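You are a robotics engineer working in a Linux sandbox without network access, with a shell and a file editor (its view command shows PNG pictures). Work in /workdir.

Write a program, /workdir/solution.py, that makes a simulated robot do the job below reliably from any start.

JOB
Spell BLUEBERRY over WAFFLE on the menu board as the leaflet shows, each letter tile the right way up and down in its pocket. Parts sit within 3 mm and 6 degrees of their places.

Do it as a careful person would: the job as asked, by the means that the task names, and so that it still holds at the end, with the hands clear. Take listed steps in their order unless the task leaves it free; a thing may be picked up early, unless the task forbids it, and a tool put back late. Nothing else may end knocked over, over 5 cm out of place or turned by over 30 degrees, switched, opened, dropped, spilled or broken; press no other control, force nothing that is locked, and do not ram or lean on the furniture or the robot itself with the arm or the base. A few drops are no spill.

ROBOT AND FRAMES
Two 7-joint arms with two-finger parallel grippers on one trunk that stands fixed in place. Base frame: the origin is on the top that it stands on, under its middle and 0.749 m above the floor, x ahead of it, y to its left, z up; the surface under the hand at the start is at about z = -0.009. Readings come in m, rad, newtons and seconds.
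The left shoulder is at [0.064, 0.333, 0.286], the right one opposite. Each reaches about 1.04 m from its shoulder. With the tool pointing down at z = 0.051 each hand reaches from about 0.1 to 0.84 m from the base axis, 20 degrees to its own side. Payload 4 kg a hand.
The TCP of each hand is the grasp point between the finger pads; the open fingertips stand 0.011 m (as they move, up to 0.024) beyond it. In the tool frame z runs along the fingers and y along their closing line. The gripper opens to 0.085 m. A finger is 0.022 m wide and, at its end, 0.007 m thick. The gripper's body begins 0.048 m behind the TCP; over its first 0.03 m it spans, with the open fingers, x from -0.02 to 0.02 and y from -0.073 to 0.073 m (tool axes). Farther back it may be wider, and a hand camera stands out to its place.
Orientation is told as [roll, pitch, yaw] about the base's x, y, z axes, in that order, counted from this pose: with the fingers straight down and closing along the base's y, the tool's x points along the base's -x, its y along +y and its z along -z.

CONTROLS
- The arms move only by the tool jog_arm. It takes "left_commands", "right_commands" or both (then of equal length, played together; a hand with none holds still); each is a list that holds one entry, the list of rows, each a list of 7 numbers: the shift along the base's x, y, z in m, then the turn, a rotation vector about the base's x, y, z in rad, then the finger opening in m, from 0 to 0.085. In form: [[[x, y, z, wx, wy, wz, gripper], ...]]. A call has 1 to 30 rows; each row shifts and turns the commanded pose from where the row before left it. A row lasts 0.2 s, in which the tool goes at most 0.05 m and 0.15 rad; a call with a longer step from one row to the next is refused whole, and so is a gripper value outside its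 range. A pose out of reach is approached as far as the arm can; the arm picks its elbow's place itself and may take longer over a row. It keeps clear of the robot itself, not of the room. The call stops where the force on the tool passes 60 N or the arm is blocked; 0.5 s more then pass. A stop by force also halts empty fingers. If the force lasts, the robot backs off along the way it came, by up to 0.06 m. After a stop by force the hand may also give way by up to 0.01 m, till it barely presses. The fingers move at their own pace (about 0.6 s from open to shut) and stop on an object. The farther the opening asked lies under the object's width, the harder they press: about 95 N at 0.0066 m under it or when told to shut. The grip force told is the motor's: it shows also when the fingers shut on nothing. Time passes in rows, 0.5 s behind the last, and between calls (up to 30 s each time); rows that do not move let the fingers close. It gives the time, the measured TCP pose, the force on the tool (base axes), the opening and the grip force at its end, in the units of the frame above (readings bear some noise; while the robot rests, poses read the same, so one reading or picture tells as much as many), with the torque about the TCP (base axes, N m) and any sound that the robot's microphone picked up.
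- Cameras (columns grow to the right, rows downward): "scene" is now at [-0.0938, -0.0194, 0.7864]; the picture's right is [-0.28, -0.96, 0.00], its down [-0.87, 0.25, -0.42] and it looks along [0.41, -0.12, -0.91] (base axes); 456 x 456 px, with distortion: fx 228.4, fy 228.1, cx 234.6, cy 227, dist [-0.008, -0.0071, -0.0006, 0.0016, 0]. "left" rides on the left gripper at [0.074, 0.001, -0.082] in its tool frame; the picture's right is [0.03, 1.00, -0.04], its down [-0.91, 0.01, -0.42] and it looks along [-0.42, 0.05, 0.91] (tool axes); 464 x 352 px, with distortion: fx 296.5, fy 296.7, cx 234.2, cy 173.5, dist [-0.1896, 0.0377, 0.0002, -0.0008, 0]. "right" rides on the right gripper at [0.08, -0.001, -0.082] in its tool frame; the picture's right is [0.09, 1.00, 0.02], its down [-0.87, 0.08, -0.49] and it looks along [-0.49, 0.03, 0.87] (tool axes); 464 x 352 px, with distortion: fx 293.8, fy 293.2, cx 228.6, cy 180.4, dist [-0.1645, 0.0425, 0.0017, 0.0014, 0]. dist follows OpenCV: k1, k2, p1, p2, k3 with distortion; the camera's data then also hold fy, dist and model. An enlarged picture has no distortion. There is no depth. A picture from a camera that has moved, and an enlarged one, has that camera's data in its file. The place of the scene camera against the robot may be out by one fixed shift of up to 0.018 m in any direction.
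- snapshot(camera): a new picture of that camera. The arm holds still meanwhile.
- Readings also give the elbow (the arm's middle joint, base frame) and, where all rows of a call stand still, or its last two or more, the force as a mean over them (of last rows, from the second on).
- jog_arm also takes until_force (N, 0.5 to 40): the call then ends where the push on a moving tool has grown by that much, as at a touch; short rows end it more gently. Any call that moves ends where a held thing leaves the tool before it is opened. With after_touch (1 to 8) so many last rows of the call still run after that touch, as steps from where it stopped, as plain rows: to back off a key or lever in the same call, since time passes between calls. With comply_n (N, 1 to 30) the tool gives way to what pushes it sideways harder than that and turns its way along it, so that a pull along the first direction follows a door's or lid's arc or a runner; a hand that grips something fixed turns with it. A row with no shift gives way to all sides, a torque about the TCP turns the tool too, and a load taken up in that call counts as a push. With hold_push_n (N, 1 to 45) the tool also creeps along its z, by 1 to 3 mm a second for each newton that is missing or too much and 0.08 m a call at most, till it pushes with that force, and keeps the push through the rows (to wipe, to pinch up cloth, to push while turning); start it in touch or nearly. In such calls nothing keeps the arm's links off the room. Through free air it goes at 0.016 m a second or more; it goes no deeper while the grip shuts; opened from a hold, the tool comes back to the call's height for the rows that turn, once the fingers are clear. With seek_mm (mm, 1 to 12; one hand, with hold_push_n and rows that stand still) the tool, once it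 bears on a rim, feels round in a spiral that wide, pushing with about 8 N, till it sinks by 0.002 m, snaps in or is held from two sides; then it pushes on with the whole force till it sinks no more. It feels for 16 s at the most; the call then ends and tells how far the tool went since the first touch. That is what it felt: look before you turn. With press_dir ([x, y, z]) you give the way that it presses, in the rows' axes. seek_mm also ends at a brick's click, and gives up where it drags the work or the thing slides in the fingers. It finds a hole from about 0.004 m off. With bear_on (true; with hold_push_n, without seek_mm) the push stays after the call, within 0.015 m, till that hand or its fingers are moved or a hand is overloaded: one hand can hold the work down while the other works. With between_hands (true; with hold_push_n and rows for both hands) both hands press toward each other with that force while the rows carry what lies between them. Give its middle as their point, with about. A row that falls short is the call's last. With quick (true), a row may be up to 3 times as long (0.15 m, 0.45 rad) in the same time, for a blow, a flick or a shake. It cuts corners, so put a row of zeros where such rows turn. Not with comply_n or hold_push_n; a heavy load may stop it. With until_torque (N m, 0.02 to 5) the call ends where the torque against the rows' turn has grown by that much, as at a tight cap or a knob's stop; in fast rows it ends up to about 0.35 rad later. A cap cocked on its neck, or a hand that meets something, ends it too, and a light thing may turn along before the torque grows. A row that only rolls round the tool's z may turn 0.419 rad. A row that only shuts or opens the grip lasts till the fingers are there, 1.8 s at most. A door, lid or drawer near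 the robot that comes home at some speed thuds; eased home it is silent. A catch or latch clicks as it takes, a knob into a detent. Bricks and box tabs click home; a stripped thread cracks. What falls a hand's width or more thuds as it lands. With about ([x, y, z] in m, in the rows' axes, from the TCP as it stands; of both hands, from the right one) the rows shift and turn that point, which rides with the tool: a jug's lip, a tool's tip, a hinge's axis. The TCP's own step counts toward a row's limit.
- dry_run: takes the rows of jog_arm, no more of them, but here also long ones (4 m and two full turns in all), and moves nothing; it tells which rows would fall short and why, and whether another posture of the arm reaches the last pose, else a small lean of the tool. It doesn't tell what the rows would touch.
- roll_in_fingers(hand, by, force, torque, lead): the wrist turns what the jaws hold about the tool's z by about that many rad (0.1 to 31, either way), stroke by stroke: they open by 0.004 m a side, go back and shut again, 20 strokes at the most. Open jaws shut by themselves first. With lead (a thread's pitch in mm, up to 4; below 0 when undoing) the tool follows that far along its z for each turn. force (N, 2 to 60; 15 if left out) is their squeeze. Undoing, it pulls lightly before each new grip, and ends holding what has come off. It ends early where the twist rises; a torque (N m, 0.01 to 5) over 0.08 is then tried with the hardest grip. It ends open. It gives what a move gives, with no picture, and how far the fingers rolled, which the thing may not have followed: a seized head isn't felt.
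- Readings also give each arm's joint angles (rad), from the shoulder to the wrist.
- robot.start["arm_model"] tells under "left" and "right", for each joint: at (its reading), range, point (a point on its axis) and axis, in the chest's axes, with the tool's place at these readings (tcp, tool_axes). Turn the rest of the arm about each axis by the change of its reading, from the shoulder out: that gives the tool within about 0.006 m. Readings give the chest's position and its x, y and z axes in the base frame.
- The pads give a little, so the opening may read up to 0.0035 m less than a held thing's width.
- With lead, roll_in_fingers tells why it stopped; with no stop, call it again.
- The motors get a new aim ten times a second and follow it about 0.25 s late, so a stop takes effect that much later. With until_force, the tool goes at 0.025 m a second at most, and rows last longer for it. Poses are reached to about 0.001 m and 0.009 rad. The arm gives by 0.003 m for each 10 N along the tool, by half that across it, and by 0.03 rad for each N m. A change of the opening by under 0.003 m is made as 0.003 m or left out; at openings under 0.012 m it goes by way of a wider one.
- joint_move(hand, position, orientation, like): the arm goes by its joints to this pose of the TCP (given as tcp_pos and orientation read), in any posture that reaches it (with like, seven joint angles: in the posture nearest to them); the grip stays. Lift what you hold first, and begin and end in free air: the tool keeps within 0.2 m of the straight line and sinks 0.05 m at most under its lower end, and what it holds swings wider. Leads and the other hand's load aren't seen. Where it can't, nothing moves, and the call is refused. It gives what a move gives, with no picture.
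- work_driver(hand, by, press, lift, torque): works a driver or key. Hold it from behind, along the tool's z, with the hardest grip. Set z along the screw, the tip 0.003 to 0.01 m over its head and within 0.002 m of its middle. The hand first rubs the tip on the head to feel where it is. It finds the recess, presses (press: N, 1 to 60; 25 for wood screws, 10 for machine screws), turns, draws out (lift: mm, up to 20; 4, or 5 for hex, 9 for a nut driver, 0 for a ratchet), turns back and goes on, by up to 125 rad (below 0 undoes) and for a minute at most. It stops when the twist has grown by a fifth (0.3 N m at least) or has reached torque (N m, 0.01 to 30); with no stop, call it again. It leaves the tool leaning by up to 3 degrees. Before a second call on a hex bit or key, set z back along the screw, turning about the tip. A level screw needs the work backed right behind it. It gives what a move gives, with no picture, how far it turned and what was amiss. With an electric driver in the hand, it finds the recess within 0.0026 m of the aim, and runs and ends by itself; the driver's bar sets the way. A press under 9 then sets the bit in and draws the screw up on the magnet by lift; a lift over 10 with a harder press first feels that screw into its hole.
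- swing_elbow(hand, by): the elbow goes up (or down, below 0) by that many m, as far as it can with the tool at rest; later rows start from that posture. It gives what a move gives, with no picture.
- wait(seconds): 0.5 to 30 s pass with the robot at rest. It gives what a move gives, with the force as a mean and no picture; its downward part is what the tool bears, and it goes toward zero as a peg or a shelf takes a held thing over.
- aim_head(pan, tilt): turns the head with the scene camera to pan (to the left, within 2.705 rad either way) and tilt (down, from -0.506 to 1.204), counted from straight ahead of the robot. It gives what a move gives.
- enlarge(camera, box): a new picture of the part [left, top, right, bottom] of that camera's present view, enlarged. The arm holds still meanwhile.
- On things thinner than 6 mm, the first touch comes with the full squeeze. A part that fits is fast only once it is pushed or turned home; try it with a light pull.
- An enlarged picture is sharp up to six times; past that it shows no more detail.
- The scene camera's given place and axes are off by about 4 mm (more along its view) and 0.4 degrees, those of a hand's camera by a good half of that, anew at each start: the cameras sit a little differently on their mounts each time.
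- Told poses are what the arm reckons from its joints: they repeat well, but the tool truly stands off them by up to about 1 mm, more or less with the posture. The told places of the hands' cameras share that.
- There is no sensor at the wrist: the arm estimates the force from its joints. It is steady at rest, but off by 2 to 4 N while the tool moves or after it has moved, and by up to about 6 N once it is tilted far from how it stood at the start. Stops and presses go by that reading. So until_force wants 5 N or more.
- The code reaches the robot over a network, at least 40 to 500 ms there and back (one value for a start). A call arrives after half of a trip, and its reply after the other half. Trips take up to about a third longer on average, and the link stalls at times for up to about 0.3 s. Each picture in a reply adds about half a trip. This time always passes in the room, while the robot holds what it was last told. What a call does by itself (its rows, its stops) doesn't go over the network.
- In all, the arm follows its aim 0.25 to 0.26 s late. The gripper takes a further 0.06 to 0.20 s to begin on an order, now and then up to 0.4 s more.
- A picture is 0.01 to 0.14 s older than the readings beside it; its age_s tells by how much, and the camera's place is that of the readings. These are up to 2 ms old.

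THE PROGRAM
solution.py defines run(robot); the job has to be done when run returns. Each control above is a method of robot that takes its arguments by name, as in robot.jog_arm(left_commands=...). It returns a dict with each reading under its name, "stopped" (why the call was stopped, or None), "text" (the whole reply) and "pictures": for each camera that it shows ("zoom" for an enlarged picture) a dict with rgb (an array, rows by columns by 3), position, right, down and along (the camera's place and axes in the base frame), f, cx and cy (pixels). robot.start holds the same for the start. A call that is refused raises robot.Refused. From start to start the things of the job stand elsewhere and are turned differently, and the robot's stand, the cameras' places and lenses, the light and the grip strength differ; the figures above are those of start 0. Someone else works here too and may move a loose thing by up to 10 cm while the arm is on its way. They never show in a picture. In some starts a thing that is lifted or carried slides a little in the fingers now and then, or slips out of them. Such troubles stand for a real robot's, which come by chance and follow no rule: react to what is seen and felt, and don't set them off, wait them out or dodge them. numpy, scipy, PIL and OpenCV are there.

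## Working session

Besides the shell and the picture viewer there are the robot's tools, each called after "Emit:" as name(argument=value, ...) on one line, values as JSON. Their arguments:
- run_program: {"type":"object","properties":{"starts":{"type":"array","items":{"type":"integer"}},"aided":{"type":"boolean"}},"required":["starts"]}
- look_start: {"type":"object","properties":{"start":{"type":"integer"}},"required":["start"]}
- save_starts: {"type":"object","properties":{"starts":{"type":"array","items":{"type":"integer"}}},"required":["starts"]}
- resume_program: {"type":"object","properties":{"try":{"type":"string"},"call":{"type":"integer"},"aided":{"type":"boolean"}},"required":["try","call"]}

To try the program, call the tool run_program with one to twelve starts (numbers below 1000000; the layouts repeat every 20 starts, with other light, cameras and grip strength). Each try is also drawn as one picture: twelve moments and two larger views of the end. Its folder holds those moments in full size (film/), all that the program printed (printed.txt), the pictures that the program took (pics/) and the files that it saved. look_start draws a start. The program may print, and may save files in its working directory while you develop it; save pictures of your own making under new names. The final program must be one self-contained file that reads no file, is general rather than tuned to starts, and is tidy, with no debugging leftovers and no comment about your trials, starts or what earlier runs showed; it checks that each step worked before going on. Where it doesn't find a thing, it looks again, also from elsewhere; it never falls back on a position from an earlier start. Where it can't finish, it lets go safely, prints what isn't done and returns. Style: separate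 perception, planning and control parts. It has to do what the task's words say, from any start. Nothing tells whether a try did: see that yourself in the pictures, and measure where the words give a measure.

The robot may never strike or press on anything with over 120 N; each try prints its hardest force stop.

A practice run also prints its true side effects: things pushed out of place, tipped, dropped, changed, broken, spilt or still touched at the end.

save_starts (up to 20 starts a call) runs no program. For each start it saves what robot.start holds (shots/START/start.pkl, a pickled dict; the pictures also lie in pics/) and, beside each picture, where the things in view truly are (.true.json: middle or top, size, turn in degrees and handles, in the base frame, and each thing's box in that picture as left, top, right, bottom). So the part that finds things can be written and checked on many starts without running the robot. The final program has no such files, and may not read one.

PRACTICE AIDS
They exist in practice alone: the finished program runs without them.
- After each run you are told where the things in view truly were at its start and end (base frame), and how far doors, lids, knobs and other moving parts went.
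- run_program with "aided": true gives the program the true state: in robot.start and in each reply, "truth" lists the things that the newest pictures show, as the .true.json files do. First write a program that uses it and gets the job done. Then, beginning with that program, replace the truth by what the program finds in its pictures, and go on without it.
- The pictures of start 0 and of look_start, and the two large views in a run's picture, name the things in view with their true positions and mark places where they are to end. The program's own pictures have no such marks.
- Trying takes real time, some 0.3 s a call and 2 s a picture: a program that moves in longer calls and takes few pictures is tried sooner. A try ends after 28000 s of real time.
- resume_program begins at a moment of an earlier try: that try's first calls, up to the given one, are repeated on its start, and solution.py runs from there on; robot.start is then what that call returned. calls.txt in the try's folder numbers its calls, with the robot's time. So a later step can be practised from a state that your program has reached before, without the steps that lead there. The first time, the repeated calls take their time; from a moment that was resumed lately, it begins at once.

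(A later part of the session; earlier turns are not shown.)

```bash
cd /workdir && cat src/25_robot.py src/40_routes.py
```

```text
# =============================================================================
# Geometry: the robot's own shape
# =============================================================================
# Balls are rows of x, y, z and radius.

FULL_OPENING = 0.085
PAD = np.array([22, 7.5, 37]) * MM
CAMERA_PLACE = np.array([0.078, 0, -0.082])  # in the tool frame, near enough for planning
CAMERA_AXIS = np.array([-0.45, 0, 0.89])
WRIST_BALLS = np.array([(0, 0, z, 0.041) for z in (-0.09, -0.11, -0.13)]
                       + [(0, 0, z, 0.05) for z in np.linspace(-0.16, -0.31, 6)]
                       + [(0.05, y, -0.158, 0.027) for y in (-0.03, 0, 0.03)]
                       + [(*CAMERA_PLACE, 0.022), (0.06, 0, -0.115, 0.025)])
HEAD_MAST = Capsule(np.array([0, 0, 0.10]), np.array([-0.16, 0, 0.83]), 0.04)
HEAD_PLATE = Box(frame((-0.02, 0, 0.095)), np.array([0.097, 0.028, 0.012]))
HEAD_POST = (HEAD_MAST, HEAD_PLATE, Capsule(np.array([0, 0, -0.02]), np.array([0, 0, 0.06]), 0.057))
HEAD_MAST_BALLS = np.c_[np.linspace(HEAD_MAST.start, HEAD_MAST.end, 30), np.full(30, 0.024)]


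def fingertip(opening):
    """How far the fingers stand beyond the TCP."""
    return np.interp(opening, (0.01, 0.03, 0.04, 0.05, 0.07, 0.085),
                     (0.0243, 0.0239, 0.0229, 0.0212, 0.0165, 0.011))


def hand_balls(opening):
    """The fingers and their links, in the tool frame."""
    tip, inner, thick = fingertip(opening), opening / 2, PAD[1] / 2
    balls = [(x, inner + y, tip, 0)
             for x in np.linspace(-0.5, 0.5, 7) * PAD[0] for y in (0, PAD[1])]
    balls += [(x, inner + thick, tip - z, thick) for z in np.linspace(thick, PAD[2], 7)
              for x in np.linspace(-1, 1, 4) * (PAD[0] / 2 - thick)]
    balls += [(0, inner + 0.007, tip - 0.018, 0.007), (0, inner + 0.01, tip - 0.029, 0.01),
              (0, inner + 0.011, tip - 0.042, 0.014), (0, inner + 0.016, tip - 0.055, 0.017),
              (0, inner / 2 + 0.032, -0.06, 0.02), (0, 0.052, -0.085, 0.02)]
    return np.r_[balls, np.array(balls) * [1, -1, 1, 1]]


def placed(pose, balls):
    return np.c_[apply(pose, balls[:, :3]), balls[:, 3]]


Posture = namedtuple("Posture", "angles tool joints jacobian")


class Chain:
    """The joints of one arm."""

    def __init__(self, model, chest):
        self.zero = np.array(model["at"])
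        self.limits = np.array(model["range"])
        self.limits[6] += (-0.2, 0.2)  # the elbow gives way for the last bit of roll
        self.points = apply(chest, model["point"])
        self.axes = unit(np.array(model["axis"]) @ chest[:3, :3].T)
        tool_axes = Rotation.from_matrix(np.array(model["tool_axes"]).T).as_matrix()
        self.tool = chest @ frame(model["tcp"], tool_axes)
        self.foot = self.points[0] * [1, 1, 0]
        self.hand_length = np.linalg.norm(self.tool[:3, 3] - self.points[5])
        self.stand = (Box(frame(self.foot - 0.01 * UP), np.array([0.051, 0.051, 0.01])),
                      Capsule(self.foot - (0.02, 0, 0), self.foot - (0.02, 0, -0.08), 0.042),
                      Capsule(self.foot, self.foot + 0.28 * UP, 0.048),
                      Capsule(self.foot + 0.27 * UP, self.foot + 0.4 * UP, 0.075))

    def posture(self, angles):
        pose, joints, axes = np.eye(4), [], []
        turns = turn(self.axes * (angles - self.zero)[:, None])
        for point, axis, axis_turn in zip(self.points, self.axes, turns):
            joints.append(apply(pose, point))
            axes.append(pose[:3, :3] @ axis)
            pose = pose @ frame(point - axis_turn @ point, axis_turn)
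        tool, joints, axes = pose @ self.tool, np.array(joints), np.array(axes)
        return Posture(angles, tool, joints, np.c_[np.cross(axes, tool[:3, 3] - joints), axes].T)

    def reach(self, posture, tool, steps=2):
        """The posture that gives this tool pose with the least motion, as the robot picks it."""
        for _ in range(steps):
            jacobian, error = posture.jacobian, np.concatenate(step_between(posture.tool, tool))
            change = jacobian.T @ np.linalg.solve(jacobian @ jacobian.T + 1e-5 * np.eye(6), error)
            posture = self.posture(posture.angles + np.clip(change, -0.5, 0.5))
        return posture

    def slack(self, angles):
        """How far the joints are from their nearest limit."""
        return min((angles - self.limits[:, 0]).min(), (self.limits[:, 1] - angles).min())

    def link_balls(self, posture):
        knees = np.r_[[self.foot], posture.joints[[1, 3, 5]]]
        points = np.concatenate([np.linspace(a, b, 14) for a, b in zip(knees, knees[1:])])
        return np.c_[points, np.full(len(points), 0.052)]


# =============================================================================
# Planning: room and routes
# =============================================================================

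HIGH = 0.37  # a TCP height at which the hand clears everything on the table

Route = namedtuple("Route", "tools posture")  # the poses of its rows, and the posture at its end


def to_polar(chain, tool):
    """A tool pose as heading and radius of the wrist, height, lean (two numbers) and roll."""
    wrist = apply(tool, -UP * chain.hand_length) - chain.foot
    heading = np.arctan2(wrist[1], wrist[0])
    axes = turn(-UP * heading) @ tool[:3, :3] @ TOOL_DOWN
    lean = unit(np.cross(UP, axes[:, 2])) * tilt_of(axes)
    roll = wrap(yaw_of(turn(-lean) @ axes) - np.pi)
    return np.array([heading, np.hypot(*wrist[:2]), tool[2, 3], lean[0], lean[1], roll])


def from_polar(chain, polar):
    heading, radius, height, lean_x, lean_y, roll = polar
    axes = turn(UP * heading) @ turn((lean_x, lean_y, 0)) @ turn(UP * (roll + np.pi)) @ TOOL_DOWN
    wrist = chain.foot + radius * bearing(heading)
    return at_height(frame(wrist + axes[:, 2] * chain.hand_length, axes), height)


def row_count(a, b):
    shift, rotvec = step_between(a, b)
    return max(np.linalg.norm(shift) / 0.035, np.linalg.norm(rotvec) / 0.12)


def straight(a, b, step=np.inf):
    """The poses of the rows that lead straight from a to b."""
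    shift, rotvec = step_between(a, b)
    count = int(max(row_count(a, b), np.linalg.norm(shift) / step)) + 1
    return [frame(a[:3, 3] + shift * share, turn(rotvec * share) @ a[:3, :3])
            for share in np.arange(1, count + 1) / count]


def curved(chain, stops):
    """The poses of the rows that lead round the arm's foot through these polar stops."""
    poses = []
    for a, b in zip(stops, stops[1:]):
        probes = [from_polar(chain, polar) for polar in np.linspace(a, b, 5)]
        count = int(4 * max(map(row_count, probes, probes[1:])) + 0.999)
        poses += [from_polar(chain, polar) for polar in np.linspace(a, b, count + 1)[1:]]
    return poses


def detours(start, goal):
    """Polar stops from start to goal: the direct way first, then higher and wider ones."""
    for height, radius in itertools.product((0, 0.14, 0.22, HIGH), (None, 0.42, 0.33, 0.54)):
        vias = np.array([start, goal])
        vias[:, 2] = np.maximum(vias[:, 2], height)
        if radius:
            vias[:, 1], vias[:, 3:5] = radius, 0
        yield [start, *vias, goal]


def strain(chain, tools):
    """How awkward tool poses are for the arm with its elbow up; infinite if out of reach."""
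    def dot(a, b):
        return np.sum(a * b, axis=-1)

    x, y, z, place = np.moveaxis(np.asarray(tools)[..., :3, :], -1, 0)
    line = place - z * chain.hand_length - chain.points[1]
    span = np.linalg.norm(line, axis=-1)
    upper, lower = np.linalg.norm(np.diff(chain.points[[1, 3, 5]], axis=0), axis=1)
    drop = np.arccos(np.clip((lower ** 2 + span ** 2 - upper ** 2) / (2 * lower * span), -1, 1))
    sideways = unit(np.cross(UP, line))
    forearm = unit(line * np.cos(drop)[..., None]
                   + np.cross(sideways, line) * np.sin(drop)[..., None])
    hinge = unit(np.cross(forearm, z))
    bend = np.arccos(np.clip(dot(forearm, z), -1, 1))
    twist = np.abs(np.arctan2(dot(hinge, x), -dot(hinge, y)))
    excess = np.array([(0.32 - span) / 0.04, (span - 0.66) / 0.04, (0.4 - bend) / 0.2,
                       (twist - 2.6) / 0.25, (0.2 - dot(hinge, sideways)) / 0.5])
    in_reach = (0.265 < span) & (span < 0.715) & (bend < 1.95)
    return np.where(in_reach, np.sum(np.maximum(excess, 0) ** 2, axis=0), np.inf)


class Unseen(namedtuple("Unseen", "area table")):
    """Where tall things may stand: outside the area of the job, the farther the higher."""

    def distance(self, points):
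        height = points[..., 2] - self.table
        return np.maximum(0.08 + 0.7 * height - self.area.distance(points), height - 0.29)


class Room:
    """The free room of one arm, as the map shows it, with one tile left out."""

    def __init__(self, world, chains, side, without=None):
        self.chain = chains[side]
        self.world = world
        self.tall = [(solid, 4 * MM if chain is self.chain else 20 * MM)
                     for chain in chains.values() for solid in chain.stand]
        self.tall += [(solid, 4 * MM) for solid in HEAD_POST]
        self.tall.append((Unseen(world.area(), world.table), 0))
        if world.leaflet:
            self.tall.append((world.leaflet, 10 * MM + world.doubt))
        self.tiles = [world.tile_box(tile.pose) for tile in world.tiles if tile is not without]
        self.low = self.tiles + [Convex(np.array([[0, 0, 1, -world.table]]))]
        if world.board:
            self.low.append(world.board_box())

    def holds(self, balls, margin):
        solids = self.tall + [(solid, margin + self.world.doubt) for solid in self.low]
        centres, radii = balls[:, :3], balls[:, 3]
        return all((solid.distance(centres) - radii).min() > gap for solid, gap in solids)

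    def holds_tile(self, pose):
        face = apply(pose, grid(*TILE[:2] / 2, 4 * MM) * self.world.scale)
        return all(box.distance(face).min() > 2 * MM for box in self.tiles)

    def holds_hand(self, tools, opening, margin, load=None):
        """Is the hand clear at all these poses? `load` is the pose of a tile in the tool frame."""
        balls = np.r_[hand_balls(opening), WRIST_BALLS]
        if load is not None:
            balls = np.r_[balls, np.c_[self.world.tile_box(load).corners(), np.zeros(8)]]
        return self.holds(np.concatenate([placed(tool, balls) for tool in tools]), margin)

    def follow(self, posture, tools):
        """The posture in which the arm ends these poses; None if it can't keep to them."""
        others = [solid for solid, _ in self.tall
                  if not any(solid is own for own in self.chain.stand)]
        slack = min(0.08, self.chain.slack(posture.angles) - 0.02)
        for tool in tools:
            before, posture = posture, self.chain.reach(posture, tool)
            links = self.chain.link_balls(posture)[21:]
            if (not near(posture.tool, tool, MM, 0.01) or self.chain.slack(posture.angles) < slack
                    or np.abs(posture.angles - before.angles).max() > 0.4
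                    or any((solid.distance(links[:, :3]) < links[:, 3]).any() for solid in others)):
                return None
        return posture

    def routes(self, posture, start, goal, opening, load=None, then=()):
        """Clear ways from start to goal after which the arm can go on through the poses `then`."""
        if strain(self.chain, goal) == np.inf or not self.holds_hand([goal], opening, 5 * MM, load):
            return
        first, last = to_polar(self.chain, start), to_polar(self.chain, goal)
        rolled = -posture.angles[6] * np.sign(posture.jacobian[3:, 6] @ posture.tool[:3, 2])
        first[5] = rolled + wrap(first[5] - rolled)
        rolls = [last[5]] + [last[5] - 2 * np.pi * np.sign(last[5])] * int(abs(last[5]) > 1.8)
        for ways in zip(*(detours(first, np.r_[last[:5], roll]) for roll in rolls)):
            for stops in ways:
                tools = curved(self.chain, stops) or [goal]
                if self.holds_hand(tools, opening, 5 * MM, load):
                    end = self.follow(posture, tools)
                    if end and self.follow(end, then):
                        yield Route(tools, end)
```

```bash
cd /workdir && cat src/41_moves.py src/53_handler.py
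```

```text
# =============================================================================
# Planning: grips, moves and viewpoints
# =============================================================================

# A grip's quarter is its turn about the face; even ones close along the letter's height, as
# the pockets need. Its lean is about the closing line, and lifts the camera if positive.
Grip = namedtuple("Grip", "side quarter lean cost width tool")  # `tool` is in the tile's frame
Move = namedtuple("Move", "cost tile grip source target pocket")  # no pocket: onto the table

FACINGS = np.arange(8) * np.pi / 4


def face_holds(leans, depths, offsets):
    """Ways to hold a tile from over its face, as lean in degrees, cost and fingertips' place.

    Depths of the fingers' lowest corner and offsets along the tile's side are in mm.
    """
    return [(lean, max(lean / 38, -lean / 14) + (10 - depth) / 2 + abs(offset) / 7,
             np.array([offset * MM - corner, 0, abs(corner) - depth * MM]))
            for lean, depth, offset in itertools.product(leans, depths, offsets)
            for corner in [PAD[0] / 2 * np.sin(np.radians(lean))]]


PLAIN_HOLDS = face_holds((0, 12, 24, 35, -12), (10,), (0,))
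ALL_HOLDS = face_holds((0, 12, 24, 35, 45, -12, -24, -35, -45), (10, 7), (0, -7, 7))
TURNING_HOLDS = PLAIN_HOLDS + [
    (lean, 1, TILE_MIDDLE + (8 * abs(out[0]) - 1) * MM * out)
    for lean in np.r_[-7:-1, 2:9] * 22.5 for out in [turn((0, np.radians(lean), 0)) @ UP]]


def grips(holds, scale):
    for quarter, (lean, cost, tip) in itertools.product(range(4), holds):
        width = TILE[1 - quarter % 2] * scale
        axes = turn((0, np.radians(lean), 0)) @ TOOL_DOWN
        tool = frame(tip * scale - axes[:, 2] * fingertip(width), axes)
        for side in SIDES:
            yield Grip(side, quarter, lean, cost, width, flat(0, 0, 0, quarter * np.pi / 2) @ tool)


def is_tumbled(pose):
    return tilt_of(pose) > 0.7


def cheapest_legs(costs, tolls, goals):
    """The cheapest way from pose 0 to a goal: cost, and (pose, grip) to take and leave by turns.

    `costs` holds the cost of each grip at each pose, `tolls` that of a stop at each pose.
    """
    left = np.where(goals, 0, np.inf)
    for _ in range(4):
        leaving = costs + (left + tolls)[:, None]
        taking = costs + leaving.min(axis=0)
        left = np.minimum(left, taking.min(axis=1))
    legs, stop = [], 0
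    while 0 < left[stop] < np.inf:
        grip = taking[stop].argmin()
        legs += [(stop, grip), (stop := leaving[:, grip].argmin(), grip)]
    return left[0], legs


class Planner:
    """Chooses what to do next from the map and the arms' postures."""

    def __init__(self, world, chains):
        self.world, self.chains = world, chains
        self.setbacks = Counter()

    def room(self, side, without=None):
        return Room(self.world, self.chains, side, without)

    # ---- grips

    def hover(self, pose, grip):
        """The tool's pose when it has lifted the tile at `pose` over all other tiles."""
        bottom = self.world.tile_box(pose).corners()[:, 2].min()
        carried = self.world.level(SLATE_HEIGHT + TILE[2]) + 12 * MM
        return shifted(pose @ grip.tool, UP * max(carried - bottom, 0.03))

    def descent(self, pose, grip):
        return straight(self.hover(pose, grip), pose @ grip.tool, 0.02)

    def opening(self, room, pose, grip):
        """The widest opening with which the hand gets down to a tile at `pose`, or None."""
        way, widest = self.descent(pose, grip), None
        for opening in grip.width + 2 * np.array([2, 3.5, 5]) * MM:
            if not room.holds_hand(way, opening, 1.5 * MM):
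                break
            widest = opening
        return widest

    def reach_costs(self, poses, choice):
        """For each pose of a tile and each grip: how awkward it is for the arm."""
        poses = np.array([poses, [shifted(pose, 0.04 * UP) for pose in poses]])
        costs = np.full((poses.shape[1], len(choice)), np.inf)
        for k, grip in enumerate(choice):
            tools = poses @ grip.tool
            steep = (tools[0, :, 2, 2] < -0.6) & (np.abs(tools[0, :, 2, 1]) < 0.6)
            strains = strain(self.chains[grip.side], tools[:, steep])
            costs[steep, k] = grip.cost + strains.max(axis=0)
        return costs

    def grip_costs(self, tile, pose, choice):
        """For each grip: how awkward it is on the tile at this pose, among all other things."""
        rooms = {side: self.room(side, tile) for side in SIDES}
        costs = self.reach_costs([pose], choice)[0]
        for k in np.nonzero(costs < np.inf)[0]:
            grip = choice[k]
            opening = self.opening(rooms[grip.side], pose, grip)
            costs[k] += 2 - (opening - grip.width) / (5 * MM) if opening else np.inf
            costs[k] += sum(self.setbacks[grip[:length]] for length in (1, 2, 3))
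        return costs

    def avoid(self, grip):
        """Make grips like one that went wrong less attractive."""
        for length in (1, 2, 3):
            self.setbacks[grip[:length]] = 2 * self.setbacks[grip[:length]] + 0.15 * length

    # ---- moves

    def free_spots(self, tile, toward):
        """Poses on bare table, between a tile and where it is to go."""
        world = self.world
        room = cv2.distanceTransform(world.bare.astype(np.uint8), cv2.DIST_L2, 5) * PLAN_STEP
        spots = PLAN_GRID[::5, ::5][room[::5, ::5] > 0.04] + world.level(TILE[2]) * UP
        others = [world.tile_box(other.pose) for other in world.tiles if other is not tile]
        for solid in others + [world.board_box()]:
            spots = spots[solid.distance(spots) > 0.045]
        kept = []
        for spot in sorted(spots, key=lambda s: np.linalg.norm(2 * s - tile.pose[:3, 3] - toward)):
            if len(kept) < 16 and all(np.linalg.norm(spot - other) > 0.09 for other in kept):
                kept.append(spot)
        rests = RESTS if is_tumbled(tile.pose) else RESTS[:1]
        return [world.resting(spot, turn(UP * yaw) @ rest)
                for spot, rest, yaw in itertools.product(kept, rests, FACINGS)]

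    def first_blocked(self, tile, legs, postures):
        """Which (tile pose, grip), for taking and leaving by turns, can't be got to? Or None."""
        rooms, postures = {side: self.room(side, tile) for side in SIDES}, dict(postures)
        openings = [self.opening(rooms[grip.side], pose, grip) for pose, grip in legs]
        if None in openings:
            return openings.index(None)
        for k, (pose, grip) in enumerate(legs):
            posture, load = postures[grip.side], inverse(grip.tool) if k % 2 else None
            routes = rooms[grip.side].routes(posture, posture.tool, self.hover(pose, grip),
                                             openings[k], load, then=self.descent(pose, grip))
            if not (route := next(routes, None)):
                return k
            postures[grip.side] = route.posture
        return None

    def best_move(self, tile, number, choice, postures, limit):
        """The first move of the cheapest way under a cost limit that works, or None.

        The way leads into the pocket if the tile has its letter, else face up onto a free spot.
        Where one grip can't do that, it stops on free spots for another grip or arm.
        """
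        pocket, wanted = self.world.pocket(number), tile.letter == SPELLING[number]
        spots = self.free_spots(tile, pocket[:3, 3])
        poses = [tile.pose, pocket] + spots
        goals = [False, wanted] + [not wanted and self.world.on_table(spot) for spot in spots]
        places = np.array(poses)[:, :3, 3]
        tolls = 1.5 + np.linalg.norm(places[:, None] - places[:2], axis=2).sum(axis=1)
        tolls[:2] = np.inf, 0.01
        costs = self.reach_costs(poses, choice)
        costs[:2] = [self.grip_costs(tile, pose, choice) for pose in poses[:2]]
        costs[1, [grip.quarter % 2 == 1 or grip.lean < 0 or not wanted for grip in choice]] = np.inf
        for _ in range(60):
            cost, legs = cheapest_legs(costs, tolls, goals)
            if cost >= limit:
                break
            blocked = self.first_blocked(tile, [(poses[i], choice[k]) for i, k in legs], postures)
            stop, k = legs[1 if blocked is None else blocked]
            if blocked is None:
                into = number if stop == 1 else None
                return Move(cost, tile, choice[k], tile.pose, poses[stop], into)
            costs[stop, [grip[:3] == choice[k][:3] for grip in choice]] = np.inf
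            costs[:, k] += 0.1
        return None

    def next_move(self, number, postures):
        """The move that this pocket needs next, or None.

        Tiles that have fallen come first, then those with its letter, then what hems those in.
        """
        world = self.world
        wanted = world.loose(SPELLING[number] + BLANK)
        neighbours = [tile for tile in world.loose(SPELLING) if tile not in wanted
                      and any(near(tile.pose, other.pose, 0.07) for other in wanted)]
        for tiles in (world.fallen(), wanted, neighbours):
            best = None
            for holds in (PLAIN_HOLDS, ALL_HOLDS):
                for tile in tiles:
                    choice = grips(TURNING_HOLDS if is_tumbled(tile.pose) else holds, world.scale)
                    limit = best.cost if best else np.inf
                    best = self.best_move(tile, number, list(choice), postures, limit) or best
                if best and (best.cost < 6 or holds is ALL_HOLDS):
                    return best
        return None

    def resting_places(self, tile, grip, near_to):
        """Poses at which a tile that is held can be set down instead."""
        room = self.room(grip.side)
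        poses = [tile.pose] if self.world.on_table(tile.pose) else []
        for pose in poses + self.free_spots(tile, near_to):
            if (strain(room.chain, pose @ grip.tool) < np.inf and room.holds_tile(pose)
                    and self.opening(room, pose, grip)):
                yield pose

    # ---- viewpoints

    def parking(self, side):
        chain = self.chains[side]
        return from_polar(chain, (np.sign(chain.foot[1]) * np.pi / 2, 0.45, HIGH, 0, 0, 0))

    @staticmethod
    def viewpoint(aim, facing, lean, distance):
        """The tool pose whose camera looks at `aim`, with the camera's side turned to `facing`."""
        axes = turn(UP * (facing + np.pi)) @ turn((0, lean, 0)) @ TOOL_DOWN
        return frame(aim - axes @ (CAMERA_PLACE + distance * CAMERA_AXIS), axes)

    def viewpoints(self, aim, distance, active, facings=FACINGS, leans=(0.45, 0.2)):
        """(side, tool pose) for looking down on a place, the easiest first."""
        views = []
        for side, facing, lean in itertools.product(SIDES, facings, leans):
            tool = self.viewpoint(aim, facing, lean, distance)
            cost = strain(self.chains[side], tool) + 0.5 * (side != active) + abs(lean - leans[0])
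            if cost < np.inf and not self.world.hidden(apply(tool, CAMERA_PLACE), aim):
                views.append((cost, side, tool))
        return [view[1:] for view in sorted(views, key=lambda view: view[0])]

    def calibration_views(self, side):
        """For each of several turns and leans of the hand: its viewpoints on tiles, best first."""
        chain = self.chains[side]
        aims = np.array([thing.pose[:3, 3] for thing in self.world.tiles + [self.world.board]])
        headings = np.arctan2(aims[:, 1] - chain.foot[1], aims[:, 0] - chain.foot[0])
        company = np.exp(-(np.linalg.norm(aims - aims[:, None], axis=2) / 0.14) ** 2).sum(axis=1)
        for roll, lean, distance in ([(roll, 0, 0.32) for roll in (-2.3, -0.8, 0.8, 2.3)]
                                     + [(roll, 0.4, 0.23) for roll in (2.3, 0.8, -0.8, -2.3)]):
            tools = [self.viewpoint(aim, heading + roll, lean, distance)
                     for aim, heading in zip(aims, headings)]
            costs = [strain(chain, tool) + ((np.linalg.norm(aim - chain.foot) - 0.42) / 0.15) ** 2
                     for aim, tool in zip(aims, tools)]
            yield [(side, tools[k]) for k in np.argsort(costs - company)]


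def densest(cells):
    """The place of the plan round which most of these cells lie."""
    density = cv2.GaussianBlur(cells.astype(np.float32), (0, 0), 0.08 / PLAN_STEP) * cells
    return PLAN_GRID.reshape(-1, 3)[np.argmax(density > 0.93 * density.max())]


# =============================================================================
# Control: moving a tile
# =============================================================================

DOWN, ON_CHAMFER = 1.8 * MM, 4.5 * MM  # how far over its seat a tile stops, at the most


class Transfer:
    """One move of one tile, checked step by step."""

    def __init__(self, move, scout):
        self.move, self.scout = move, scout
        self.world, self.planner, self.pilot = scout.world, scout.planner, scout.pilot
        self.arm, self.tile, self.grip = self.pilot.arms[move.grip.side], move.tile, move.grip
        self.load = None  # the tile's pose in the tool frame while it is held

    def carry_out(self):
        note("MOVE", self.move.pocket, self.tile.letter, *self.grip[:4], self.move.cost, self.move.source[:3, 3], self.move.target[:3, 3])
        try:
            self.approach()
            self.pick()
            self.place(self.move.target, self.move.pocket)
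        except FAULTS:
            if self.load is None or self.arm.holds_something():  # a slip is not the grip's fault
                self.planner.avoid(self.grip)
            self.let_go()
            raise
        finally:
            for tile in self.world.loose(BLANK):
                self.world.forget(tile)
            self.scout.look(self.arm.side)
        self.arm.raise_elbow()

    def hover_over(self, pose):
        hover, descent = self.planner.hover(pose, self.grip), self.planner.descent(pose, self.grip)
        if not self.pilot.travel(self.arm.side, hover, self.load, descent):
            raise Setback(f"the hand finds no way for the {self.tile}")

    def opening_at(self, pose):
        opening = self.planner.opening(self.planner.room(self.arm.side, self.tile), pose, self.grip)
        if not opening:
            raise Setback(f"the fingers have no room beside the {self.tile}")
        return opening

    def lies_as_planned(self):
        in_place = near(self.tile.pose, self.move.source, 0.01, 0.25)
        return in_place and self.tile in self.world.loose()

    def approach(self):
        """Go over the tile, and see from close by that it lies as the map has it."""
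        tile = self.tile
        seen = [tile] if tile.letter == BLANK else []  # that one has just been seen from all round
        eye = apply(self.planner.hover(tile.pose, self.grip), CAMERA_PLACE)
        if not self.world.faces(eye, tile.pose):
            views = self.scout.all_round(tile.pose[:3, 3], 0.2)
            while self.lies_as_planned() and tile not in seen and (view := next(views, None)):
                seen += self.world.see(view)
        if self.lies_as_planned():
            self.arm.opening = self.opening_at(tile.pose)
            self.hover_over(tile.pose)
            seen += self.scout.look(self.arm.side)
        if self.lies_as_planned() and tile not in seen:
            self.world.forget(tile)
        if not self.lies_as_planned():
            raise Setback(f"the {tile} does not show where it was")

    def pick(self):
        arm, pose = self.arm, self.tile.pose
        tool = pose @ self.grip.tool
        arm.opening = opening = self.opening_at(pose)
        arm.go(shifted(tool, 20 * MM * UP))
        if not arm.feel(tool, 8) and not near(arm.tool, tool, 2.5 * MM, 0.05):
            raise Setback(f"the fingers met something beside the {self.tile}")
        arm.set_fingers(self.grip.width - 10 * MM)
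        if not arm.holds_something() or abs(arm.reading("grip_width") - self.grip.width) > 4 * MM:
            arm.set_fingers(opening)
            raise Setback(f"the fingers did not close on the {self.tile}")
        self.world.forget(self.tile)
        self.load = inverse(self.grip.tool)
        arm.go(self.planner.hover(pose, self.grip))

    def look_past_load(self, target, pocket):
        """See how the tile sits in the fingers and what lies under it; gives the target anew."""
        world, arm, letter = self.world, self.arm, self.tile.letter
        view = self.scout.cameras.snapshot(arm.side)
        pose = None if letter == BLANK else world.held_tile(view, letter, arm.tool @ self.load)
        if not arm.holds_something() or (pose is None and pocket is not None):
            raise Setback(f"the {self.tile} does not show between the fingers")
        if pose is not None:
            self.load = inverse(arm.tool) @ pose
        if not near(inverse(self.load), self.grip.tool, 0.01, 0.15):
            self.grip = self.grip._replace(tool=inverse(self.load))
        view = view.without([world.tile_box(arm.tool @ self.load)])
        if pocket is not None and (target := world.sighted_pocket(view, pocket)) is None:
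            world.board_in_doubt = True
            raise Setback("the board does not show where it was")
        world.see_tiles(view)
        if not self.planner.room(arm.side).holds_tile(target):
            raise Setback(f"the place of the {self.tile} is not free")
        return target

    def place(self, target, pocket=None):
        """Carry the tile to a pose on the table or to a pocket, set it down by touch and let go.

        A tile that stays up on a rim's chamfer is pressed. If that is not enough, the next try
        goes the way that the chamfer pushed.
        """
        arm, nudge = self.arm, np.zeros(3)
        self.hover_over(target)
        for allowed in [9 * MM] if pocket is None else [DOWN, DOWN, ON_CHAMFER]:
            target = self.look_past_load(target, pocket)
            opening = self.opening_at(target if pocket is None else self.world.pocket(pocket))
            tool = shifted(target @ inverse(self.load), nudge)
            arm.go(shifted(tool, 20 * MM * UP))
            free = np.array(arm.reading("ft_force"))
            arm.feel(shifted(tool, -2 * MM * UP), 12)
            note("seat", np.concatenate(step_between(tool, arm.tool)) * 1e3, arm.reading("ft_force") - free)
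            if allowed < arm.tool[2, 3] - tool[2, 3] < ON_CHAMFER:
                arm.press(tool, 18)
                note("pressed", np.concatenate(step_between(tool, arm.tool)) * 1e3, arm.reading("ft_force") - free)
            if arm.tool[2, 3] - tool[2, 3] < allowed or not arm.holds_something():
                self.release(opening)
                return
            nudge += 0.5 * MM * unit((arm.reading("ft_force") - free) * [1, 1, 0])
            note("sought", nudge * 1e3)
            self.draw_back()
        self.world.board_in_doubt = pocket is not None
        raise Setback(f"the {self.tile} does not go down")

    def release(self, opening):
        self.world.mark_trail(self.arm.tool @ self.load)
        self.load = None
        self.arm.set_fingers(opening)
        self.draw_back()

    def let_go(self):
        """After a setback: set a tile that is still held down on the table, and draw back."""
        arm = self.arm
        self.draw_back()
        if self.load is not None:
            places = self.planner.resting_places(self.tile, self.grip, arm.tool[:3, 3])
            for pose in itertools.islice(places, 12):
                if self.load is None or not arm.holds_something():
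                    break
                with suppress(Setback):
                    self.place(pose)
                self.draw_back()
        if self.load is not None:
            if arm.holds_something():
                arm.feel(at_height(arm.aim, self.world.table), 8)
            self.release(self.grip.width + 6 * MM)

    def draw_back(self):
        height = self.planner.hover(self.move.target, self.grip)[2, 3]
        for _ in range(2):
            if self.arm.aim[2, 3] < height - 5 * MM:
                self.arm.jog(straight(self.arm.aim, at_height(self.arm.aim, height), 0.015))


# =============================================================================
# Control: the job
# =============================================================================

MOST_STEPS = 80
MOST_SEARCHES = 3  # for one pocket's tile


class Job:
    """Finds the things, then fills the pockets in the leaflet's order."""

    def __init__(self, robot):
        link = Link(robot)
        arms = {side: Arm(link, side) for side in SIDES}
        self.world = World()
        self.planner = Planner(self.world, {side: arm.chain for side, arm in arms.items()})
        self.pilot = Pilot(arms, self.planner)
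        self.scout = Scout(self.world, self.planner, self.pilot, Cameras(link, arms, self.world))

    def open_pockets(self):
        return [number for number in range(len(SPELLING)) if number not in self.world.filled()]

    def step(self, number):
        """Do the next thing that this pocket needs; false if nothing can be done for it."""
        world, letter = self.world, SPELLING[number]
        if world.board_in_doubt or any(world.over_board(tile.pose) for tile in world.loose(letter)):
            self.scout.check_board()
        self.scout.follow_trail()
        if number in world.filled():
            return True
        move = self.planner.next_move(number, self.pilot.postures())
        if not move:
            self.scout.look_afresh(letter)
            if number not in world.filled():
                move = self.planner.next_move(number, self.pilot.postures())
        if move:
            Transfer(move, self.scout).carry_out()
        if number in world.filled():
            self.planner.setbacks.clear()
        return bool(move) or number in world.filled()

    def spell(self):
        self.pilot.park_both()
        self.scout.survey()
        in_vain = Counter()
        for _ in range(MOST_STEPS):
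            number = next((n for n in self.open_pockets() if in_vain[n] < MOST_SEARCHES), None)
            if number is None:
                return
            try:
                if not self.step(number):
                    in_vain[number] += 1
                    print(f"No {SPELLING[number]} can be had.")
                if not self.open_pockets():
                    self.scout.check_board()
            except FAULTS as fault:
                print(f"Setback: {fault}.")

    def report(self):
        for number in self.open_pockets():
            word = WORDS[number >= len(WORDS[0])]
            print(f"Not done: the {SPELLING[number]} of {word}, pocket {number + 1}.")
        if not self.open_pockets():
            print(f"Done: the board reads {' over '.join(WORDS)}.")


def run(robot):
    job = Job(robot)
    for stage in (job.spell, job.pilot.park):
        try:
            stage()
        except FAULTS as fault:
            print(f"Stopped: {fault}.")
    job.report()
```

```bash
cd /workdir && cat src/52_scout.py dev/chaos2.py dev/spy.py build.sh final.sh dev/rep.sh; ls; ls runs 2>/dev/null | tail -30
```

```text
# =============================================================================
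# Control: looking
# =============================================================================

class Scout:
    """Takes the pictures that the map needs."""

    def __init__(self, world, planner, pilot, cameras):
        self.world, self.planner, self.pilot, self.cameras = world, planner, pilot, cameras

    def views(self, viewpoints, count):
        """Pictures from the first viewpoints that a hand can get to, one by one as asked for."""
        for side, tool in viewpoints:
            self.pilot.arms[side].opening = FULL_OPENING
            if self.pilot.travel(side, tool):
                yield self.cameras.snapshot(side)
                count -= 1
                if not count:
                    return

    def overviews(self, place, distance, count=1):
        return self.views(self.planner.viewpoints(place, distance, self.pilot.active), count)

    def all_round(self, place, distance):
        """Pictures of a place from above, then slanted ones from all sides."""
        yield from self.overviews(place, distance, 2)
        for facing in FACINGS:
            viewpoints = self.planner.viewpoints(
                place, 0.22, self.pilot.active, [facing], leans=[-0.3, -0.1])
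            yield from self.views(viewpoints, 1)

    def sweep(self, area, by_hand):
        """Pictures that cover these cells of the plan, by hand or from the head."""
        points = PLAN_GRID + self.world.table * UP
        if not by_hand:
            self.pilot.park()
            scene = self.cameras.snapshot("scene")
            area = area & scene.shows(points, 8)
        while area.sum() * PLAN_STEP ** 2 > 0.01:
            place = densest(area) + self.world.table * UP
            area = area & (np.linalg.norm(points - place, axis=-1) > 0.1)
            if by_hand:
                views = self.overviews(place, 0.52)
            else:
                views = [self.cameras.zoom(scene, place, 0.27)]
            for view in views:
                area = area & ~view.shows(points, 20)
                yield view

    def look(self, side):
        return self.world.see(self.cameras.snapshot(side))

    def while_missing(self, views):
        """Take these pictures into the map for as long as tiles are missing."""
        taken = []
        while self.world.missing() and (view := next(views, None)):
            self.world.see(view)
            taken.append(view)
        return taken

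    def search(self, views):
        """Look for missing tiles in these pictures, then all round what looks like a tile there."""
        world = self.world
        places = (place for view in self.while_missing(views) for place in world.blank_places(view))
        tried = []
        while world.missing() and not world.doubt and (place := next(places, None)) is not None:
            if all(np.linalg.norm((place - other)[:2]) > 0.03 for other in tried):
                tried.append(place)
                around = self.while_missing(self.all_round(place, 0.25))
                if world.missing() and len(around) > 2:
                    world.see_blank(around, place)

    def locate_board(self):
        self.pilot.park()
        scene = self.cameras.snapshot("scene")
        level = self.world.level(SLATE_HEIGHT)
        likely = [pose[:3, 3] for pose, _ in board_guesses(scene, level)[:1]]
        likely.append(scene.on_level(scene.centre, level)[0])
        everywhere = np.ones(PLAN_GRID.shape[:2], bool)
        views = itertools.chain((self.cameras.zoom(scene, place, 0.3) for place in likely),
                                self.sweep(everywhere, by_hand=False),
                                self.sweep(everywhere, by_hand=True))
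        if not any(map(self.world.search_board, views)):
            raise Setback("the menu board was not found")

    def locate_leaflet(self):
        self.pilot.park()
        place = apply(self.world.board.pose, (0, BOARD[1] / 2, 0))
        views = itertools.chain([self.cameras.zoom(self.cameras.snapshot("scene"), place, 0.36)],
                                self.overviews(place, 0.55, 4))
        if not any(map(self.world.search_leaflet, views)) and not self.world.leaflet:
            self.world.shun_behind_board()

    def locate_tiles(self, half_width, half_depth):
        """Look round the board: from the head, then by hand while letters are missing."""
        offsets = np.abs(apply(inverse(self.world.board.pose), PLAN_GRID))
        area = (offsets[..., 0] < half_width) & (offsets[..., 1] < half_depth)
        for view in self.sweep(area, by_hand=False):
            self.world.see(view)
        self.search(self.sweep(area, by_hand=True))

    def follow_trail(self):
        """Look for missing tiles round the places where tiles were last had, the latest first."""
        places, self.world.trail = self.world.trail, []
        while places and self.world.missing():
            self.search(self.overviews(places.pop(), 0.3, 3))

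    def look_afresh(self, letter):
        """Doubt what the map holds on a letter's tiles and on what keeps the hands from them."""
        for tile in self.world.loose(letter + BLANK):
            self.world.forget(tile)
        self.locate_leaflet()
        self.locate_tiles(0.7, 0.48)

    def calibrate(self):
        for side in SIDES:
            for viewpoints in self.planner.calibration_views(side):
                for view in self.views(viewpoints, 1):
                    self.world.see(view)
        self.world.calibrate()

    def survey(self):
        self.locate_board()
        self.locate_leaflet()
        self.locate_tiles(0.58, 0.36)
        self.calibrate()
        self.locate_leaflet()

    def read_board(self):
        """Look closely at both halves of the board; false if it isn't where the map has it."""
        tracked = []
        for x in np.array([-0.25, 0.25]) * BOARD[0]:
            for view in self.overviews(apply(self.world.board.pose, (x, -0.02, 0)), 0.26):
                tracked.append(self.world.track_board(view))
                self.world.see_tiles(view)
        return all(tracked)

    def check_board(self):
        if not self.read_board():
            self.locate_board()
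            self.read_board()
        self.world.board_in_doubt = False


# ---- development only: falsifies the board on the map, and makes parking fall back on joint moves
_k=Counter()
_pick=Transfer.pick
def _cpick(self):
    _pick(self); _k['pick']+=1
    d={1:(0.02,-0.03,0.1),3:(0.075,0,0),6:(-0.04,-0.06,-0.15),9:(0.008,-0.006,0.02),12:(-0.039*self.world.scale,0,0)}.get(_k['pick'])
    if d and self.move.pocket is not None:
        w=self.world; note('CHAOS board',*d); w.move_board(w.board.pose@flat(d[0],d[1],0,d[2])); self.move=self.move._replace(target=w.pocket(self.move.pocket))
Transfer.pick=_cpick
_travel=Pilot.travel
def _ctravel(self,side,goal,load=None,then=()):
    if _k['pick']>0 and _k['park']<4 and near(goal,self.planner.parking(side),1e-4): _k['park']+=1; note('CHAOS park'); return False
    return _travel(self,side,goal,load,then)
Pilot.travel=_ctravel
_call=Link.call
def _ccall(self,name,**k):
    if _SPY._n>900: raise SystemExit('cap')
    return _call(self,name,**k)
Link.call=_ccall


# ---- development wrapper (not part of the final program)
import pickle as _pk, time as _tm, sys as _sys, traceback as _tb
class _Spy:
    def __init__(s,robot):
        s._r=robot; s.start=robot.start; s.Refused=robot.Refused; s._log=open('log.txt','w'); s._f=open('calls.pkl','wb'); s._n=0
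        s._dump('start',{},robot.start)
    def _dump(s,name,k,r):
        r=dict(r); r['pictures']={c:{**p,'rgb':cv2.imencode('.png',p['rgb'])[1]} for c,p in r.get('pictures',{}).items()}
        _pk.dump((s._n,name,k,r),s._f); s._f.flush()
    def write(s,t): s._log.write(t); s._log.flush()
    def flush(s): pass
    def __getattr__(s,name):
        def call(**k):
            s._n+=1
            try: r=getattr(s._r,name)(**k)
            except Exception as e:
                s.write('  #%d %s REFUSED %s\n'%(s._n,name,e)); raise
            s._dump(name,k,r)
            ex=[l[:170] for l in r['text'].split('\n') if not l.startswith(('time:','left_','right_','chest','head','truth','taken','every row','stops so far')) and 'joints allow' not in l and 'times; it has' not in l]
            hs=[h for h in('left','right') if h+'_commands' in k or k.get('hand')==h]
            o=' '.join('%s n%d %s %s q%s F%s w%s/%s'%(h[0],len(k.get(h+'_commands',[[]])[0]),r[h+'_tcp_pos'],r[h+'_orientation'],np.round(r[h+'_joint angles'],1).tolist(),r[h+'_ft_force'],r[h+'_grip_width'],r[h+'_finger_force']) for h in hs if h+'_tcp_pos' in r).replace(', ',',')
            s.write('  #%d %s t%s %s %s %s\n'%(s._n,name,r.get('time',''),{a:b for a,b in k.items() if 'commands' not in a} or '',o,ex or ''))
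            return r
        return call
_run=run
def note(*a):
    _SPY.write('. '+' '.join(str(np.round(x,4).tolist()) if isinstance(x,(np.ndarray,float)) else str(x) for x in a)+'\n')
_print=print
def print(*a):
    note('PRINT',*a); _print(*a)
def run(robot):
    global _SPY
    _SPY=_Spy(robot); t=_tm.process_time()
    try: _run(_SPY)
    except Exception:
        _SPY.write(_tb.format_exc()); raise
    note('cpu',_tm.process_time()-t)
_view=Cameras.view
def _spy_view(self,camera,picture):
    w=self.world
    with open('world.pkl','ab') as f: _pk.dump((_SPY._n,dict(fixes=w.fixes,table=w.table,scale=w.scale,doubt=w.doubt,board=w.board and w.board.pose,leaflet=w.leaflet and w.leaflet.planes,tiles=[(t.letter,t.pose,t.pocket,t.pixel) for t in w.tiles],places=np.array(w.places,np.float32),bare=np.packbits(w.bare))),f)
    return _view(self,camera,picture)
Cameras.view=_spy_view
def note(*a):
    _SPY.write('. '+' '.join(str([float('%.3g'%v) if abs(v)<.99 and x.size!=6 else round(float(v),1) for v in x.ravel()]) if isinstance(x,np.ndarray) else '%.3g'%x if isinstance(x,float) else str(x) for x in a).replace(', ',' ')+'\n')
#!/bin/bash
cd /workdir && cat src/*.py dev/spy.py > solution.py && python3 -c "import ast;ast.parse(open('solution.py').read())" && wc -l solution.py
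#!/bin/bash
cd /workdir && cat src/*.py | grep -v '^ *note(' > solution.py && python3 -c "import ast;ast.parse(open('solution.py').read())" && wc -l solution.py
#!/bin/bash
# short report of runs matching a prefix
for d in /workdir/runs/$1*; do f=$d/log.txt; echo "== $(basename $d) $(grep -h '^. cpu' $f) moves $(grep -c MOVE $f) short $(grep -c 'fall short' $f) cal $(grep calibrated $f | awk '{printf "%s/%s ",$3,$4}') minheld $(grep 'held match' $f | awk '{print $4}' | sort -n | head -1) pressed $(grep '^. pressed' $f | awk '{printf "%s ",$5}')"
awk '/^  #/{c=$1} /sought/{print "  ",c,p,$0} {if($2=="seat")p=$3" "$4" "$5} /left the tool|REFUSED|Traceback/{print "  ",c,"SLIP/REF",substr($0,length($0)-60)} /CHAOS/{print "  ",c,$0} /PRINT/{if($3!="Done:")print "  ",c,$0} /MOVE/{m=1} /gone [A-Z]/{if(m)print "  ",c,$0}' $f | cut -c1-170; done
build.sh
chaos.sh
dev
final.sh
my
pics
runs
shots
solution.py
src
start0
015_start127
016_start126
016_start127
016_start129
016_start131
017_start120
017_start127
017_start129
018_start120
019_start140
019_start141
019_start142
019_start143
019_start144
019_start145
019_start146
019_start147
019_start148
019_start149
020_start150
020_start151
020_start152
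020_start153
020_start154
020_start155
020_start156
020_start157
020_start158
020_start159
021_start151
```

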